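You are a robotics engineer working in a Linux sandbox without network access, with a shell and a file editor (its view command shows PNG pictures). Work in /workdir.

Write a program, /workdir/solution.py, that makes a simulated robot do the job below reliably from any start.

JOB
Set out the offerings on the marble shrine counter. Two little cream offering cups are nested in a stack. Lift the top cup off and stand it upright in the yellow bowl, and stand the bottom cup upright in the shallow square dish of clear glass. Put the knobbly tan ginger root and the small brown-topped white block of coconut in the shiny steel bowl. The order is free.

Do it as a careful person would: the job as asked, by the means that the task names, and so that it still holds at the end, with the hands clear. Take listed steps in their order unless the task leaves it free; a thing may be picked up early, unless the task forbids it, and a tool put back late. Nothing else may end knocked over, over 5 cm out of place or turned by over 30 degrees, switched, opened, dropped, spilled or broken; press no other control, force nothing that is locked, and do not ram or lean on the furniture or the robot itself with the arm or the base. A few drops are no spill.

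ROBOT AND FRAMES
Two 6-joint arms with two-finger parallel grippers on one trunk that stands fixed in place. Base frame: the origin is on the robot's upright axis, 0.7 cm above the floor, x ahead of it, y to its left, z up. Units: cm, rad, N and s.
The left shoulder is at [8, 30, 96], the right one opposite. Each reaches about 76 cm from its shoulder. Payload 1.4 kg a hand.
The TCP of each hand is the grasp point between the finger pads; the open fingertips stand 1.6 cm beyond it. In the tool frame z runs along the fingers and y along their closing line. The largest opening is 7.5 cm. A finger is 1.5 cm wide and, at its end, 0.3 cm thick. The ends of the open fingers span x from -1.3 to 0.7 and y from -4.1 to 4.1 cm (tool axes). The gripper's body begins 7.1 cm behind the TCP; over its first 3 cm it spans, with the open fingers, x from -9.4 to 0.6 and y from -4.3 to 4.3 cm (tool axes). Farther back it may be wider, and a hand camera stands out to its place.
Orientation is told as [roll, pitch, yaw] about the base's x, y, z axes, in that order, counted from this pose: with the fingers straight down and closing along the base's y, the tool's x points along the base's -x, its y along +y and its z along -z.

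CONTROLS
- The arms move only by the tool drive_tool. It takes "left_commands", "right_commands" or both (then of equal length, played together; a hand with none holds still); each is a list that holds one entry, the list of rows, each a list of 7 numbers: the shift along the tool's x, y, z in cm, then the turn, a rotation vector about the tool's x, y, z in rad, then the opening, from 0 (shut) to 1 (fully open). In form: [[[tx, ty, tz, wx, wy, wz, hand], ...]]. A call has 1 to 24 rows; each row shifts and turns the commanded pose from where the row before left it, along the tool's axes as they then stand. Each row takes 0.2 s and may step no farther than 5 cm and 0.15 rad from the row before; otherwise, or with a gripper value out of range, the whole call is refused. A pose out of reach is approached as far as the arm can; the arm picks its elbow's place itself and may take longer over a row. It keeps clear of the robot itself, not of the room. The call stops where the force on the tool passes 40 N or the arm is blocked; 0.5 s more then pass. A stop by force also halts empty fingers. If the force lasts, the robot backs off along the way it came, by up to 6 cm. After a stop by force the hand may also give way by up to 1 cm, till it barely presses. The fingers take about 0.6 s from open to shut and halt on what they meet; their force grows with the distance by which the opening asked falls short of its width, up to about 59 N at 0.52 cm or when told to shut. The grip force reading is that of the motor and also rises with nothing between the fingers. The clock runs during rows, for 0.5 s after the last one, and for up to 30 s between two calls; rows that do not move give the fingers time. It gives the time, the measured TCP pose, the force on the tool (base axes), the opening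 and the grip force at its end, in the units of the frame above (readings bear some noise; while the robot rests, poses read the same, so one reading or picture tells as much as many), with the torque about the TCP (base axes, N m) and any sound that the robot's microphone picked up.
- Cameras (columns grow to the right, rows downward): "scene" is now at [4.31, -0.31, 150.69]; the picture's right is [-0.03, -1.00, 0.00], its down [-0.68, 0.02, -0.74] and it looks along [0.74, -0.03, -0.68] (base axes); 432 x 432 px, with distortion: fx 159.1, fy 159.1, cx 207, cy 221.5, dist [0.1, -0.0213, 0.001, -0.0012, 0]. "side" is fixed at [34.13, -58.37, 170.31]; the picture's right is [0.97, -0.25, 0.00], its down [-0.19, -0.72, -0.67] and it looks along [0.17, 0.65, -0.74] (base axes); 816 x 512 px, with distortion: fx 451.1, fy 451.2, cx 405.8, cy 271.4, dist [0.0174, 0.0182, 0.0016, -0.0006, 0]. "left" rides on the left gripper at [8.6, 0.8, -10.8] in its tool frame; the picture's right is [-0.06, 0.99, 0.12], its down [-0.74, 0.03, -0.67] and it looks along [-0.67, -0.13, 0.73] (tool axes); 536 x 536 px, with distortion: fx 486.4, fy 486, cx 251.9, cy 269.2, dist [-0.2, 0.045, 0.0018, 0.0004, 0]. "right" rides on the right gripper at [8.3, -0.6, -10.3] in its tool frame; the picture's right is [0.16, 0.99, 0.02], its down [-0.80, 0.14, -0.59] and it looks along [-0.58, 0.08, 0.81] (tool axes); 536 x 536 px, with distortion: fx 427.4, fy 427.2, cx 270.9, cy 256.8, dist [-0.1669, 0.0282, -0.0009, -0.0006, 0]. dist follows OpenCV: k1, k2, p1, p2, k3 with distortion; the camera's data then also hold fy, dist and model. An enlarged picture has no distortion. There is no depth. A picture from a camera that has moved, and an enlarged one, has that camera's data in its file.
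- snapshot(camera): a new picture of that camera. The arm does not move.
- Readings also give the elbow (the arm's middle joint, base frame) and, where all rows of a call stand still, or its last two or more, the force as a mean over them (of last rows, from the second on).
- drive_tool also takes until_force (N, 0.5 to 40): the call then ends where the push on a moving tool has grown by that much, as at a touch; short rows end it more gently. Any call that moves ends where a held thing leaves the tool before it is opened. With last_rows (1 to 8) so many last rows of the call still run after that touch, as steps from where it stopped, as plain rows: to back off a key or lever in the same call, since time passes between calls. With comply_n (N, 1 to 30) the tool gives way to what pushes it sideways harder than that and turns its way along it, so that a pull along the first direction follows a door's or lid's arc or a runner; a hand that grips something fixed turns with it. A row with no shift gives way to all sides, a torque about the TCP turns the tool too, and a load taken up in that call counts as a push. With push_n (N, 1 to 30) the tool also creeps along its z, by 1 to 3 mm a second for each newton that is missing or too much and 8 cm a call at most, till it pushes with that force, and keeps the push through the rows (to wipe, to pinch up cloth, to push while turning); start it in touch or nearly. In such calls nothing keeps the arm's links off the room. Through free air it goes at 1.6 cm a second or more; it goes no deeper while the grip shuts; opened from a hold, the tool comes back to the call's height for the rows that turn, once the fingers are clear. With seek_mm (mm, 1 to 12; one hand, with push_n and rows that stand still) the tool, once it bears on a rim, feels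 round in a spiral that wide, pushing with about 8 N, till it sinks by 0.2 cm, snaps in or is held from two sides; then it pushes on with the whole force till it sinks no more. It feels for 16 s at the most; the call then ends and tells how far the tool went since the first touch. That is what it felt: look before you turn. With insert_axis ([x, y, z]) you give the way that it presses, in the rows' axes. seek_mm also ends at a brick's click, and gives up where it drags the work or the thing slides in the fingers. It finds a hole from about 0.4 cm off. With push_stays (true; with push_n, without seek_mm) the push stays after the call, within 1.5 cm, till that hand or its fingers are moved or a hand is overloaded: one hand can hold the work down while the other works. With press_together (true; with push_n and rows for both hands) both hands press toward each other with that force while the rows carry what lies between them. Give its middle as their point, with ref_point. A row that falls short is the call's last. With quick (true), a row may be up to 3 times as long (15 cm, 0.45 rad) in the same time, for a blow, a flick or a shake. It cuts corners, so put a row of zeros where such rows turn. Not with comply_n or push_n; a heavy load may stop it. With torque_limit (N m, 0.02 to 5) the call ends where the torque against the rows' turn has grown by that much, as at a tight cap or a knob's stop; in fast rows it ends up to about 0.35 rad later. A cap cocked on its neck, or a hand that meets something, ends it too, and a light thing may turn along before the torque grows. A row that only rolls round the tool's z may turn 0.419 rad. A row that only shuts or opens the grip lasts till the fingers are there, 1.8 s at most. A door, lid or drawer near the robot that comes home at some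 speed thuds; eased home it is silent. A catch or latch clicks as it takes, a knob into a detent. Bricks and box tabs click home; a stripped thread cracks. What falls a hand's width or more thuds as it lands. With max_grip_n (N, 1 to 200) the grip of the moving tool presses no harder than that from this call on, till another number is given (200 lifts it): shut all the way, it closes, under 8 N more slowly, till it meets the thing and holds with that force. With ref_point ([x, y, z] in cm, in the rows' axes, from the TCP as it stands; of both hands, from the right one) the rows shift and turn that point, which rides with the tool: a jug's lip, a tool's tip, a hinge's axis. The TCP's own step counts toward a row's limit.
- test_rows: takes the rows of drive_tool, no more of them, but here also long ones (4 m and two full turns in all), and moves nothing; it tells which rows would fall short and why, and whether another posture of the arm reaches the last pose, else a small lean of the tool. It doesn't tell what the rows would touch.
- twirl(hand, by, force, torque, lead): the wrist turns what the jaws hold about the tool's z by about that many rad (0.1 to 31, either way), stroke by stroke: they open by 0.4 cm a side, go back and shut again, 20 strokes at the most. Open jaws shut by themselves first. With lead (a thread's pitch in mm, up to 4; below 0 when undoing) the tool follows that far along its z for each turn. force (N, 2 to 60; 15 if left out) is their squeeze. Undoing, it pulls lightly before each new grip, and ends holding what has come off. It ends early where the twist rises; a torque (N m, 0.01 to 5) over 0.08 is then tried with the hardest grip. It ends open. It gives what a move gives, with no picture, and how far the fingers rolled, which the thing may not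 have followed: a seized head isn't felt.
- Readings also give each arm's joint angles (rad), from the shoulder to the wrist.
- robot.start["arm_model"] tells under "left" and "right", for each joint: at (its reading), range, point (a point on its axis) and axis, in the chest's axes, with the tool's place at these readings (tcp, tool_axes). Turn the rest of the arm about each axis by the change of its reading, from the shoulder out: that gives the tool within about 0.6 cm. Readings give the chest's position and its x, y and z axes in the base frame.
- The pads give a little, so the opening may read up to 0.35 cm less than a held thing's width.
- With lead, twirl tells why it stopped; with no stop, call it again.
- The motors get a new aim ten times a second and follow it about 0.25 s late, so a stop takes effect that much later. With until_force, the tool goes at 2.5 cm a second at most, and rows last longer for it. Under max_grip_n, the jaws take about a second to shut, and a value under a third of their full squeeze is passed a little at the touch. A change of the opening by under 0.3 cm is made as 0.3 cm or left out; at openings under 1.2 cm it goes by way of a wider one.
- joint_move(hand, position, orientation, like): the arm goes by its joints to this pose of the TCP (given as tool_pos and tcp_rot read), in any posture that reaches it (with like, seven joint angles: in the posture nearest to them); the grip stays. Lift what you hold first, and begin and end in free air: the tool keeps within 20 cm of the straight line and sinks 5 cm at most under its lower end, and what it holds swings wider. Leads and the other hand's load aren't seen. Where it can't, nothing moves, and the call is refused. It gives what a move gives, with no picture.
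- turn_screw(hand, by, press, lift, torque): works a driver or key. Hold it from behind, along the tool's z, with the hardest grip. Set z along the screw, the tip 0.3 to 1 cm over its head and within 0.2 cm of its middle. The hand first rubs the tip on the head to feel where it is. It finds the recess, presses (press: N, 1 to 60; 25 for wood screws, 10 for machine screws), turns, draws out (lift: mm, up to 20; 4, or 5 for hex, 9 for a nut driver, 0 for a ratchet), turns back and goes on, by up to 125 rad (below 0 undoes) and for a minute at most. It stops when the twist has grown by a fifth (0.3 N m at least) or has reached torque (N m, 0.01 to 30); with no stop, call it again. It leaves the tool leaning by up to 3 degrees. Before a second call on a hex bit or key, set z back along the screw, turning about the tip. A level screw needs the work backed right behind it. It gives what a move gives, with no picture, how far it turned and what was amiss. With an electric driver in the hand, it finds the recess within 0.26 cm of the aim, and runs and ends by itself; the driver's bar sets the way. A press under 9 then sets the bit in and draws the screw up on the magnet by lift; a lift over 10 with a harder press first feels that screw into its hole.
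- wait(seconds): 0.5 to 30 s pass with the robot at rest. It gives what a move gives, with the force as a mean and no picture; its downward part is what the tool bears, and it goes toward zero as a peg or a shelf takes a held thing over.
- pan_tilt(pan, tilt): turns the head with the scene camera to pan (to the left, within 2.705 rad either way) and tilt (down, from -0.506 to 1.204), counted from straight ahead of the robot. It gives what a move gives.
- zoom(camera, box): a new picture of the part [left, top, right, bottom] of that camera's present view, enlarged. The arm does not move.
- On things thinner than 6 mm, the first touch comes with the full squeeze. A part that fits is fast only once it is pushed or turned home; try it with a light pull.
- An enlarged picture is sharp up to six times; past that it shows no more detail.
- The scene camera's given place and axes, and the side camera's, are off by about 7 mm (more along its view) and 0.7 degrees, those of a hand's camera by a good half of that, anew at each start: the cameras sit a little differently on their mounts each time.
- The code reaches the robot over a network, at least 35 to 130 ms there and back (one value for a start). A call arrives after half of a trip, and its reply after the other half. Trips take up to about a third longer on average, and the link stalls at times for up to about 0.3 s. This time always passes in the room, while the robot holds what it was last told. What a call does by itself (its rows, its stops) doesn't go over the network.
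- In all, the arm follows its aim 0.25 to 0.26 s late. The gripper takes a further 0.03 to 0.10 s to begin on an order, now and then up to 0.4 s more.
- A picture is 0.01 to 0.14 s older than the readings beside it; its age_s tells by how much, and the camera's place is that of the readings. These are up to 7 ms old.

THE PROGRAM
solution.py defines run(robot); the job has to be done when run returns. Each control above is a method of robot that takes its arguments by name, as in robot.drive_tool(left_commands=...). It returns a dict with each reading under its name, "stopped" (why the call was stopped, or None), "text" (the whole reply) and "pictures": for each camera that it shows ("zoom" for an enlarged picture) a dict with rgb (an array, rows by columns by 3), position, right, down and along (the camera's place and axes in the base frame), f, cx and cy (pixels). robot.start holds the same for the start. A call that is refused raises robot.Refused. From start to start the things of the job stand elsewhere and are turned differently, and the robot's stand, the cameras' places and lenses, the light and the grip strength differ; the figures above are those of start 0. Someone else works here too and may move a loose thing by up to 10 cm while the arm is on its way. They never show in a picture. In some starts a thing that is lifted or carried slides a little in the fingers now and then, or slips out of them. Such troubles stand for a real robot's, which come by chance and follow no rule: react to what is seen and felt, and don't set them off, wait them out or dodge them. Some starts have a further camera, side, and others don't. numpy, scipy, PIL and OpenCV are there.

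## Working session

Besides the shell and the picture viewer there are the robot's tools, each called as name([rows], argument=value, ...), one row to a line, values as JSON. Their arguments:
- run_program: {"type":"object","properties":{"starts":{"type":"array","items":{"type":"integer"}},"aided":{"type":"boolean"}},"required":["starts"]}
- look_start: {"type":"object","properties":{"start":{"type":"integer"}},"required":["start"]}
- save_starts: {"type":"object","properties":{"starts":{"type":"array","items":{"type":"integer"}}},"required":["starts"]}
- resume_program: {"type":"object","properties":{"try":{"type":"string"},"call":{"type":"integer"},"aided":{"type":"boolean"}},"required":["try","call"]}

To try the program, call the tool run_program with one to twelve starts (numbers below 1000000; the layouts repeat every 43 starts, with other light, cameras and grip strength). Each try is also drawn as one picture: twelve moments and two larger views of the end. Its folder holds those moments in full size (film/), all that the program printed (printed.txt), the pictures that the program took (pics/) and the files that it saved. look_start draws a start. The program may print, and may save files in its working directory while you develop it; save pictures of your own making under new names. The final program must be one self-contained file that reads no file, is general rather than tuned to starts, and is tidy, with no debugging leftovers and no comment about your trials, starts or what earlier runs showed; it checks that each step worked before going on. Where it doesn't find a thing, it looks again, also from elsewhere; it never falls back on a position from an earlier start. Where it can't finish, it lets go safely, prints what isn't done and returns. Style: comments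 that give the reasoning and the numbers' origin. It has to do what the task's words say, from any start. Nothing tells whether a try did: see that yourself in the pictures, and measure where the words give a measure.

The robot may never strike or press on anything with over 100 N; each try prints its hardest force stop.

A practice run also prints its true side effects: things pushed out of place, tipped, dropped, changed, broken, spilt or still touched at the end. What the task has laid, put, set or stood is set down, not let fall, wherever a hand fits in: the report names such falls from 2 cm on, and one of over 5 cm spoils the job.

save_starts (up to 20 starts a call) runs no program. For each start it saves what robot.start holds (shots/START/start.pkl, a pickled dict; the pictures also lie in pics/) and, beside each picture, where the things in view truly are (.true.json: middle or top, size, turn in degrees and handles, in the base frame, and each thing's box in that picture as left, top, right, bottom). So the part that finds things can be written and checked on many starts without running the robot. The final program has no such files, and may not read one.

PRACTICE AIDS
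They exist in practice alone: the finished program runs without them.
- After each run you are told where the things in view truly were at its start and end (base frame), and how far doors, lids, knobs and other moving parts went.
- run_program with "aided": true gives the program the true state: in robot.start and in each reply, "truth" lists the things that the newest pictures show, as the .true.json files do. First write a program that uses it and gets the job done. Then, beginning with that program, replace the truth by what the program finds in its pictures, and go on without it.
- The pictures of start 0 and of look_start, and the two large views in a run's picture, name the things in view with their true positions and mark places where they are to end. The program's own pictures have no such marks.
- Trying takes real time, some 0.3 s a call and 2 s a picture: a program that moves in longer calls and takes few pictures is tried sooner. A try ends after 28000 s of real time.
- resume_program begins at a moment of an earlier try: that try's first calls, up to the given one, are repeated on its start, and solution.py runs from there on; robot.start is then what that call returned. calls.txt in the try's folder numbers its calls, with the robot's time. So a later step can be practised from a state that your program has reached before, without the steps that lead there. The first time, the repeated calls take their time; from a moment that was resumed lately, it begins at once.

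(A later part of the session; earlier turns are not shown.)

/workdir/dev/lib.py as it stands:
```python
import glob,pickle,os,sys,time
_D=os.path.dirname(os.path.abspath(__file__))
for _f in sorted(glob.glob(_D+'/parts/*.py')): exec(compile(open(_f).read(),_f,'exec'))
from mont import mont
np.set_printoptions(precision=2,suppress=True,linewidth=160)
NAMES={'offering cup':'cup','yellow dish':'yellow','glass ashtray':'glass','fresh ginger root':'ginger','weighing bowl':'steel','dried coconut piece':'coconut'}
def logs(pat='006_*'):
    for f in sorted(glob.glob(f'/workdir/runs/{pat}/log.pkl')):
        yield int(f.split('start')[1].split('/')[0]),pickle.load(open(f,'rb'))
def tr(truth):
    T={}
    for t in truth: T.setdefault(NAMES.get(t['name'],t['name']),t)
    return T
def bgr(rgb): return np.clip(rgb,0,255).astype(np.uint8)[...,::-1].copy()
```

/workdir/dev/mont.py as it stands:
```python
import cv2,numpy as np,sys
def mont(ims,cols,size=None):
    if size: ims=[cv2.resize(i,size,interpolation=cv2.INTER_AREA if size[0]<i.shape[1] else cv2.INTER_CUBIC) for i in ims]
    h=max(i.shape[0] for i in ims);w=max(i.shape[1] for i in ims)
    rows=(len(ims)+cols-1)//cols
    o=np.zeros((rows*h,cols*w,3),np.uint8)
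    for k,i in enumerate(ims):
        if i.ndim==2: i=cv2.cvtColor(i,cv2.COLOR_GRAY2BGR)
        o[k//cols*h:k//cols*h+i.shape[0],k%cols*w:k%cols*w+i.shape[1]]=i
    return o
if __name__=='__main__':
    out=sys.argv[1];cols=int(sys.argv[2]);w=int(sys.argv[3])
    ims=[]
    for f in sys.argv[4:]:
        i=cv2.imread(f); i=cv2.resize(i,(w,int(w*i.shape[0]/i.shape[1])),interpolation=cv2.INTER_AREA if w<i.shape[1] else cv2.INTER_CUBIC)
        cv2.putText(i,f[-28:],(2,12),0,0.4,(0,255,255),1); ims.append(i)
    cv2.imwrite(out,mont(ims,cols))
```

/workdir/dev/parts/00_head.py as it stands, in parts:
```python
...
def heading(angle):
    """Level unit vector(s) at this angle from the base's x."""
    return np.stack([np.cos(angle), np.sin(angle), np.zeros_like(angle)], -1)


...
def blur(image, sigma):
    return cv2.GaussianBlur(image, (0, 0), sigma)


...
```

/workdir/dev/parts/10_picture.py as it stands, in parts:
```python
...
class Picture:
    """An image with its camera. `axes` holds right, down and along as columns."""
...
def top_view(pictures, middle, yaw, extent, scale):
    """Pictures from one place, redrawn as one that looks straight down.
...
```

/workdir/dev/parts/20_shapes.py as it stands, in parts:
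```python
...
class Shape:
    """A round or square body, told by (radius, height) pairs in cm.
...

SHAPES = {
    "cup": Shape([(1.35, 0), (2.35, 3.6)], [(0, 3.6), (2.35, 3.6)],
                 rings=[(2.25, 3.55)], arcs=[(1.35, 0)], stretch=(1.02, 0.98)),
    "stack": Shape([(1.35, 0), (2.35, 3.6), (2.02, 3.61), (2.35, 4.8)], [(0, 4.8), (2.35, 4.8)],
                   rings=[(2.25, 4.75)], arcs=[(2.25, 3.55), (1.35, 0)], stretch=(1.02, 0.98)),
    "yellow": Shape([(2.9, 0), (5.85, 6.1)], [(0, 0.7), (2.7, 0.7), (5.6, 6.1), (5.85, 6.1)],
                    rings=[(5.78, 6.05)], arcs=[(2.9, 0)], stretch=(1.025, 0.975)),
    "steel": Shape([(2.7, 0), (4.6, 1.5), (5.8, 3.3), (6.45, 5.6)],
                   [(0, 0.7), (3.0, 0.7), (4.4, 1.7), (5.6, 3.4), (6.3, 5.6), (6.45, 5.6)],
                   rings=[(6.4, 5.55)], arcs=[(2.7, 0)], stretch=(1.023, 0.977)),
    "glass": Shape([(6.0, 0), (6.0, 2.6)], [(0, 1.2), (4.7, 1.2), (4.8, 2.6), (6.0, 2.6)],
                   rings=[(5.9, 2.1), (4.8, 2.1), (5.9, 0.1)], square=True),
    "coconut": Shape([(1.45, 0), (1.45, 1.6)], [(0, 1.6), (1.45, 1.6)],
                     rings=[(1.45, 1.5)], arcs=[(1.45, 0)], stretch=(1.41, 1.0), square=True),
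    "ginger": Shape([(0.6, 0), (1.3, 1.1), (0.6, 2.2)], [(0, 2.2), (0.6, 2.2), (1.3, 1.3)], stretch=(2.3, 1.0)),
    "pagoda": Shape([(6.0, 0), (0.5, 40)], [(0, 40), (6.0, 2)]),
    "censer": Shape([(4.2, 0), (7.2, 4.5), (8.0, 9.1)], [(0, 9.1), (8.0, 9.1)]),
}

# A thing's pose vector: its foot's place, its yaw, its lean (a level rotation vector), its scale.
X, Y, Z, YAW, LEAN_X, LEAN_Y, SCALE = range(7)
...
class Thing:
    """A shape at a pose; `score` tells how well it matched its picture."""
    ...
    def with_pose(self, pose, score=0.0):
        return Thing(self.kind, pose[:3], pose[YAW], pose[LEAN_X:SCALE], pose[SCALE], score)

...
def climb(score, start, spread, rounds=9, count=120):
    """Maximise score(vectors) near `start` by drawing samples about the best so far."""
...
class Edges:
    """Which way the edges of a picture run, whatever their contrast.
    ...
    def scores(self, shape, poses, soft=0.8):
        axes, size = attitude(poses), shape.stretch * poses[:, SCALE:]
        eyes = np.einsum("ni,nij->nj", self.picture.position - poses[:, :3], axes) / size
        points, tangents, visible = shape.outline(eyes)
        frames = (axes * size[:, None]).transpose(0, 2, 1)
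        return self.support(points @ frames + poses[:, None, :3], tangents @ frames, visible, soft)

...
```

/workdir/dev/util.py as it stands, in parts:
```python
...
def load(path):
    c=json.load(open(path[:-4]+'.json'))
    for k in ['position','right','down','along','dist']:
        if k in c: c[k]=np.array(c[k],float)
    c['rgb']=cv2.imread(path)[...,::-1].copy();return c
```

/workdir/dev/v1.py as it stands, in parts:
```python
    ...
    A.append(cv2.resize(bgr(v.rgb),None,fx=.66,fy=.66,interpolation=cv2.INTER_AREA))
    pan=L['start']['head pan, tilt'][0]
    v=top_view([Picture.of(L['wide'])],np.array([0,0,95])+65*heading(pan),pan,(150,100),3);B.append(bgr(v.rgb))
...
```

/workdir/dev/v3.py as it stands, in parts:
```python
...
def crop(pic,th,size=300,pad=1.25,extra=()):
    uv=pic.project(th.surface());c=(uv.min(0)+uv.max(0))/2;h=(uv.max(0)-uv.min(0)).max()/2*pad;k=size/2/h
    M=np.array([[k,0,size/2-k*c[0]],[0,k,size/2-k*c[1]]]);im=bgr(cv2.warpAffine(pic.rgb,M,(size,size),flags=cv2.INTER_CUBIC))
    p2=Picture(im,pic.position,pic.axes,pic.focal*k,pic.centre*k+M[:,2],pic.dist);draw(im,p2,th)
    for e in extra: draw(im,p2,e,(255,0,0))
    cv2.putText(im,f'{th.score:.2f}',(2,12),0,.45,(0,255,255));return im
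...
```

View /workdir/dev/m.png

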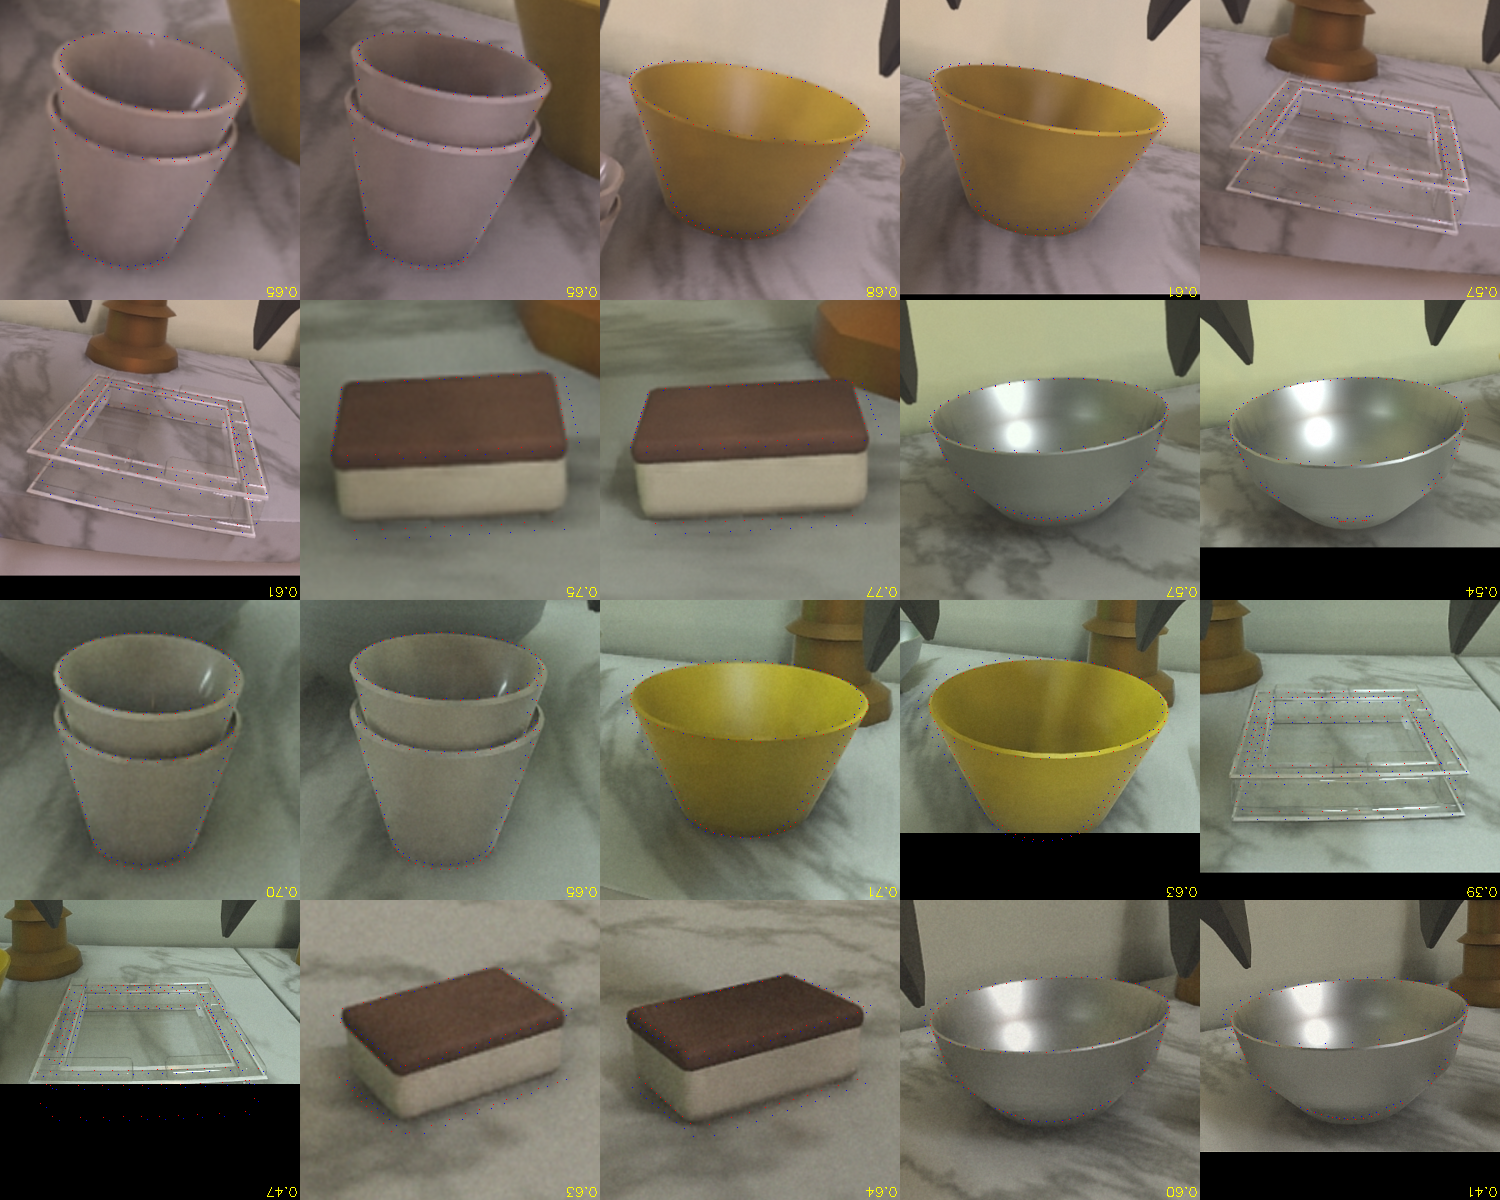

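```bash
cd /workdir/dev && cat > v10.py <<'EOF'
from lib import *
from v3 import draw,crop
D=pickle.load(open('reg.pkl','rb'))
MK={
'stack':(lambda g:Shape([(g[0],0),(g[1],g[4]),(g[2],g[4]+.01),(g[1],g[5])],[(0,4.8),(2.35,4.8)],rings=[(g[3],g[5])],arcs=[(g[3],g[4]),(g[0],g[6])],stretch=(1+g[7],1-g[7])),[1.35,2.35,2.02,2.25,3.55,4.75,0,.02],[.04,0,.04,.04,.05,.05,.04,.008]),
'yellow':(lambda g:Shape([(g[0],0),(g[1],6.1)],[(0,.7),(5.85,6.1)],rings=[(5.8,g[2])],arcs=[(g[3],g[4])],stretch=(1+g[5],1-g[5])),[2.9,5.85,6.05,2.9,0,.025],[.08,.05,.08,.08,.08,.008]),
'steel':(lambda g:Shape([(g[0],0),(g[1],1.5),(g[2],3.3),(g[3],5.6)],[(0,.7),(5.85,6.1)],rings=[(6.42,g[4])],arcs=[(g[5],g[6])],stretch=(1+g[7],1-g[7])),[2.9,4.6,5.8,6.45,5.55,3.,0,.023],[.2,.1,.1,.05,.08,.15,.05,.008]),
'glass':(lambda g:Shape([(6,0),(6,2.6)],[(0,1.2),(6,2.6)],rings=[(5.92,g[0]),(g[1],g[2]),(g[3],g[4])],square=True),[2.4,4.8,2.4,5.9,.1],[.15,.1,.15,.06,.1]),
'coconut':(lambda g:Shape([(1.45,0),(1.45,1.6)],[(0,1.6),(1.45,1.6)],rings=[(1.42,g[0])],arcs=[(g[1],g[2]),(g[3],g[4])],stretch=(g[5],1),square=True),[1.5,1.35,.05,1.42,1.25,1.41],[.06,.05,.05,.03,.06,.02]),
}
TL={s:([Picture.of(t) for t in L['tiles']]) for s,L in logs()}
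A=[]
for k in sys.argv[1:]:
    mk,g,sp=MK[k];g=np.array(g,float);I={}
    for s,n,h,c,F,cnt,*_ in D:
        if ('stack' if NAMES[n]=='cup' else NAMES[n])!=k or cnt<30: continue
        if s not in I: I[s]=[F[k],[Edges(top_view(TL[s],F[k][:3],0,(30,30),10))]]
        I[s][1].append(Edges(Picture(*c)))
    for it,soft in enumerate((3,1.5,1.,1.)):
        sh=mk(g)
        for v in I.values(): v[0],_=climb(lambda ps:np.mean([E.scores(sh,ps,soft) for E in v[1]],0),v[0],np.array([.1,.1,0,.05,0,0,.008])*soft,8,100)
        def sc(gs):
            o=[]
            for gg in gs:
                sh=mk(gg);o.append(np.mean([E.scores(sh,v[0][None],soft)[0] for v in I.values() for E in v[1]]))
            return np.array(o)
        g,val=climb(sc,g,np.array(sp)*(1.5 if it==0 else .7),7,50)
    print(k,g.round(3).tolist(),round(val,3),'scales',np.array([v[0][6] for v in I.values()]).round(3).tolist())
    SHAPES[k]=mk(g)
    for s in (43,49):
        for E in I[s][1][:2]: A.append(crop(E.picture,Thing(k,[0,0,0]).with_pose(I[s][0],E.scores(SHAPES[k],I[s][0][None])[0]),370))
cv2.imwrite('m.png',mont(A,4))
EOF
python3 v10.py stack yellow steel glass coconut
```

```text
stack [1.387, 2.35, 2.063, 2.238, 3.557, 4.727, -0.016, -0.006] 0.655 scales [1.013, 0.983, 1.017, 1.026, 1.025, 1.012, 1.03, 1.037, 1.039, 1.012, 1.034, 1.006]
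yellow [3.347, 5.849, 6.003, 3.24, -0.052, 0.002] 0.736 scales [1.016, 0.984, 1.03, 1.035, 1.021, 1.035, 1.044, 1.047, 1.012, 1.039, 1.001]
steel [3.357, 4.586, 6.037, 6.308, 5.544, 3.366, 0.09, 0.003] 0.655 scales [1.01, 0.982, 1.011, 1.024, 1.027, 1.006, 1.022, 1.035, 0.999, 1.031, 0.998]
glass [2.527, 4.644, 2.428, 5.956, 0.079] 0.537 scales [1.015, 0.987, 1.03, 1.012, 0.968, 0.938, 0.997, 1.034, 1.068, 1.035, 1.051, 1.015]
coconut [1.481, 1.293, 0.178, 1.325, 1.146, 1.45] 0.736 scales [0.98, 0.981, 1.013, 1.02, 1.021, 0.993, 1.025, 1.014, 1.047, 0.985, 1.015, 0.985]
```

View /workdir/dev/m.png

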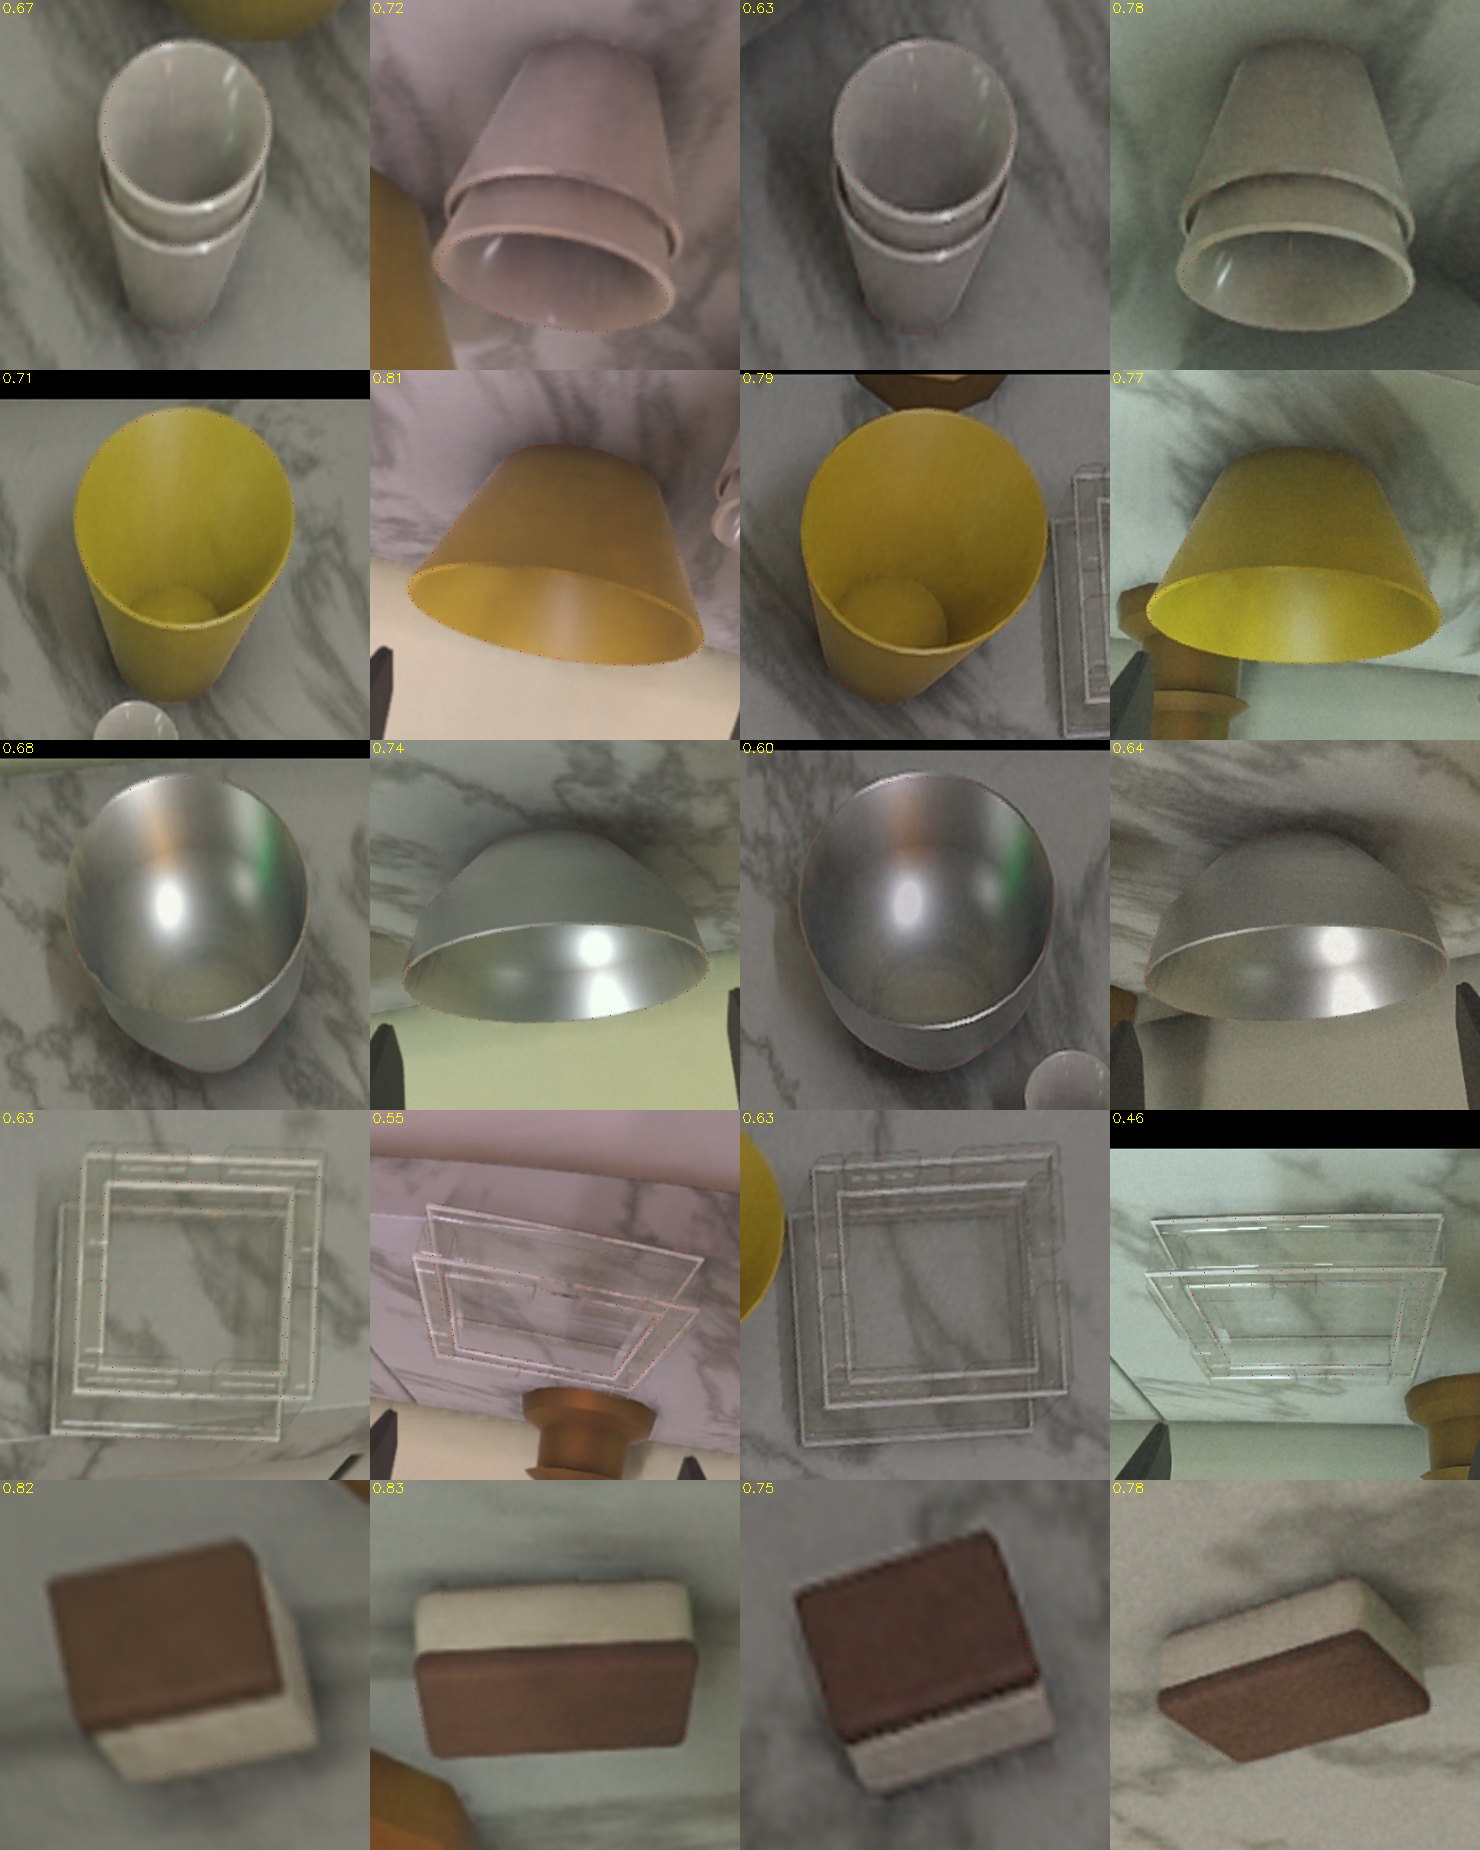

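```bash
cd /workdir/dev && python3 - <<'EOF'
s=open('parts/20_shapes.py').read()
a=s.index('SHAPES = {');b=s.index("# A thing's pose vector")
s=s[:a]+'''SHAPES = {
    "cup": Shape([(1.41, 0), (2.4, 3.62)], [(0, 3.62), (2.4, 3.62)], rings=[(2.28, 3.6)], arcs=[(1.41, 0)]),
    "stack": Shape([(1.41, 0), (2.4, 3.62), (2.1, 3.63), (2.4, 4.82)], [(0, 4.82), (2.4, 4.82)],
                   rings=[(2.28, 4.8)], arcs=[(2.28, 3.62), (1.41, 0)]),
    "yellow": Shape([(3.42, 0), (5.98, 6.15)], [(0, 0.7), (2.8, 0.7), (5.3, 6.15), (6.0, 6.15)],
                    rings=[(5.93, 6.13)], arcs=[(3.35, 0)]),
    "steel": Shape([(3.4, 0), (4.65, 1.5), (6.1, 3.35), (6.42, 5.6)],
                   [(0, 0.7), (3.0, 0.7), (5.4, 3.4), (6.0, 5.6), (6.6, 5.6)],
                   rings=[(6.5, 5.6)], arcs=[(3.4, 0.1)]),
    "glass": Shape([(6.0, 0), (6.0, 2.7)], [(0, 1.2), (4.6, 1.2), (4.7, 2.7), (6.0, 2.7)],
                   rings=[(5.92, 2.52), (4.65, 2.45), (5.95, 0.08)], square=True),
    "coconut": Shape([(1.42, 0), (1.42, 1.6)], [(0, 1.6), (1.42, 1.6)],
                     rings=[(1.43, 1.5)], arcs=[(1.33, 1.15), (1.3, 0.15)], stretch=(1.45, 1.0), square=True),
    "ginger": Shape([(0.5, 0), (1.2, 1.1), (0.5, 2.2)], [(0, 2.2), (0.6, 2.2), (1.3, 1.3)], stretch=(2.5, 1.0)),
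    "pagoda": Shape([(6.0, 0), (0.5, 40)], [(0, 40), (6.0, 2)]),
    "censer": Shape([(4.2, 0), (7.2, 4.5), (8.0, 9.1)], [(0, 9.1), (8.0, 9.1)]),
}

'''+s[b:]
open('parts/20_shapes.py','w').write(s)
EOF
cat > v11.py <<'EOF'
from lib import *
def find_counter(wide,pan,z=95):
    view=top_view([wide],65*heading(pan)+z*UP,pan,(150,130),3)
    image=blur(np.log(view.rgb+20),.8);best=0
    for a in np.arange(-25,25.1,.5):
        M=cv2.getRotationMatrix2D((225,195),-a,1);M[:,2]-=(75,75)
        strip=cv2.warpAffine(image,M,(300,240))
        lines=np.linalg.norm(np.median(np.gradient(strip,axis=0),1),axis=1)[:210]
        sc=(lines**2).sum()
        if sc>best: best,yaw,S,Ln=sc,pan+np.radians(a),strip,lines
    v=np.percentile(np.abs(np.gradient(S.mean(-1),axis=1)),50,axis=1)
    return yaw,S,v,Ln
A=[]
src=[(s,L['wide'],L['start'],tr(L['truth'])) for s,L in logs()]
import json
for s in range(12,32):
    st=pickle.load(open(f'../shots/{s}/start.pkl','rb'));t=json.load(open(f'../shots/{s}/pics/000_scene.true.json'))
    src.append((s,st['pictures']['scene'],st,tr(t if isinstance(t,list) else t['things'])))
for s,w,st,T in src:
    yaw,S,v,Ln=find_counter(Picture.of(w),st['head pan, tilt'][0])
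    im=bgr(np.exp(S)-20)
    cv2.polylines(im,[np.c_[v*6000,np.arange(240)].astype(np.int32)],False,(0,0,255));cv2.polylines(im,[np.c_[299-Ln*1000,np.arange(210)].astype(np.int32)],False,(255,0,0))
    cv2.putText(im,f'{s} {np.degrees(yaw)-(T["cup"]["yaw"]%360-180):.1f}',(100,14),0,.5,(0,0,255));A.append(cv2.resize(im,None,fx=.8,fy=.8,interpolation=cv2.INTER_AREA))
cv2.imwrite('m.png',mont(A,6))
EOF
python3 v11.py
```

```text
(no output)
```

View /workdir/dev/m.png

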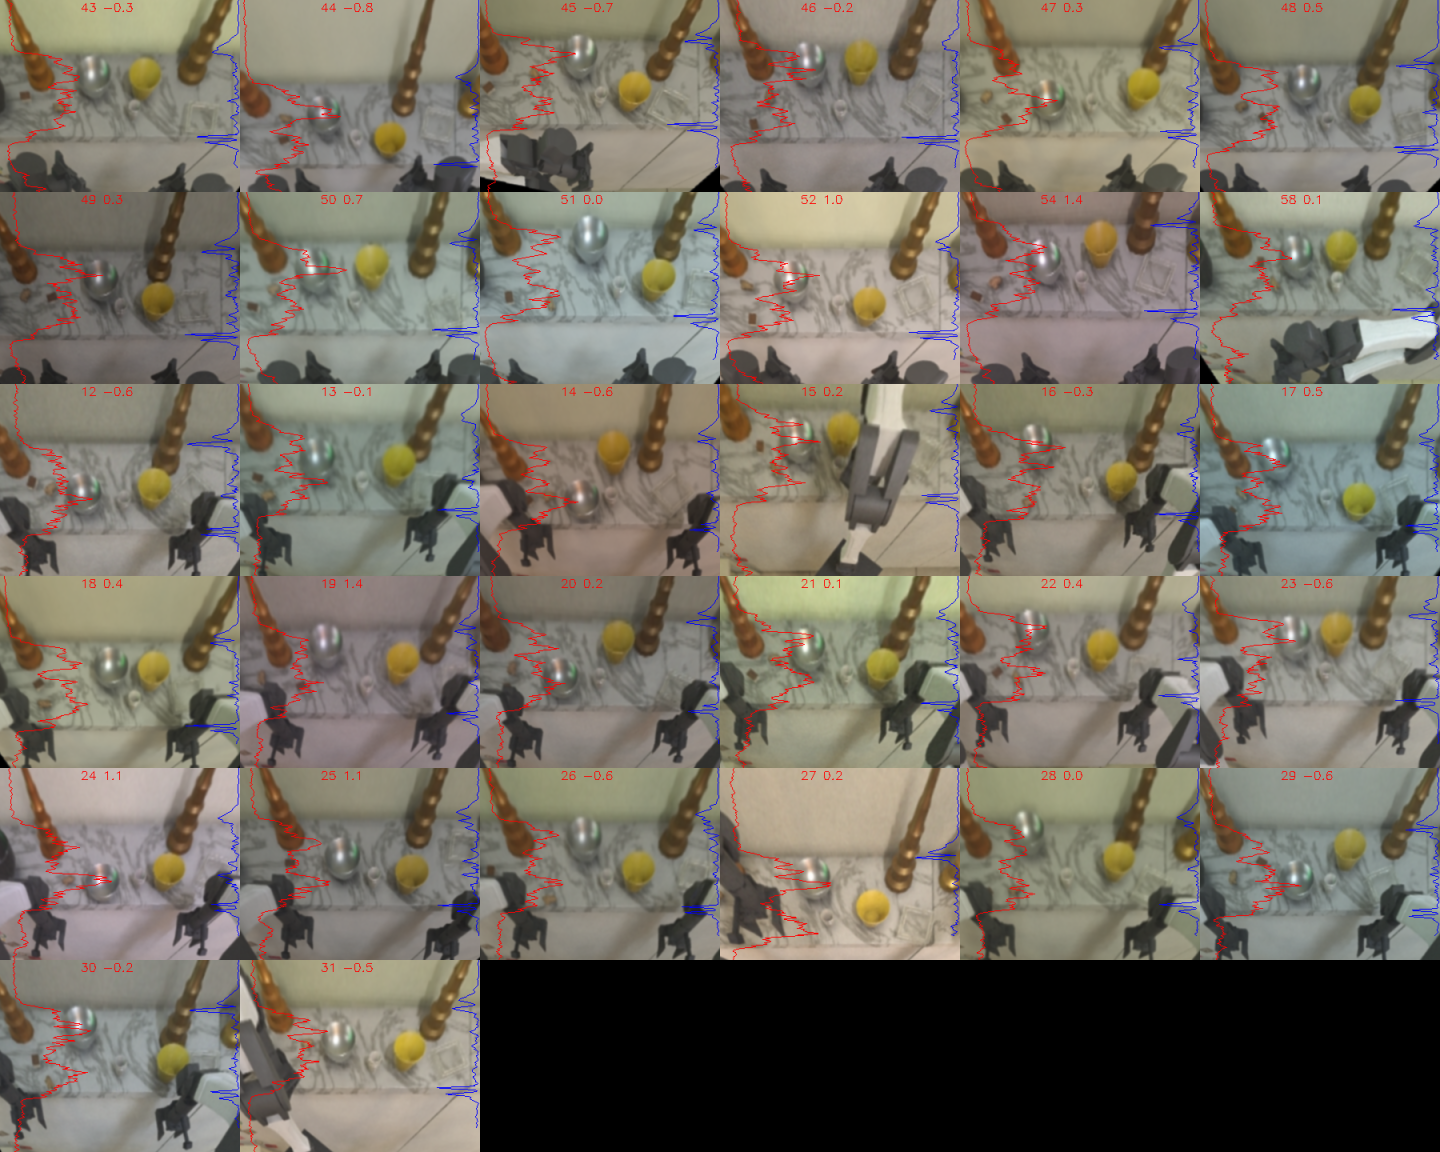

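```bash
cd /workdir/dev && cat > v12.py <<'EOF'
from lib import *
from v3 import crop
D=pickle.load(open('reg.pkl','rb'));A=[];B=[]
for s,L in logs():
    T=tr(L['truth']);d=[x for x in D if x[0]==s and x[1][0]=='f'][1];F=d[4]
    c=np.array(T['ginger']['centre'])+F['coconut'][:3]-T['coconut']['centre'];c[2]=F['coconut'][2]
    u=top_view([Picture.of(t) for t in L['tiles']],c+1.1*UP,np.radians(T['ginger']['yaw']+90),(9,9),250/9);A.append(bgr(u.rgb*1.3))
    B.append(crop(Picture(*d[3]),Thing('ginger',c,np.radians(T['ginger']['yaw'])),250,1.5)[::-1,::-1])
cv2.imwrite('m.png',mont(A[:6]+B[:6]+A[6:]+B[6:],6))
EOF
python3 v12.py
```

```text
(no output)
```

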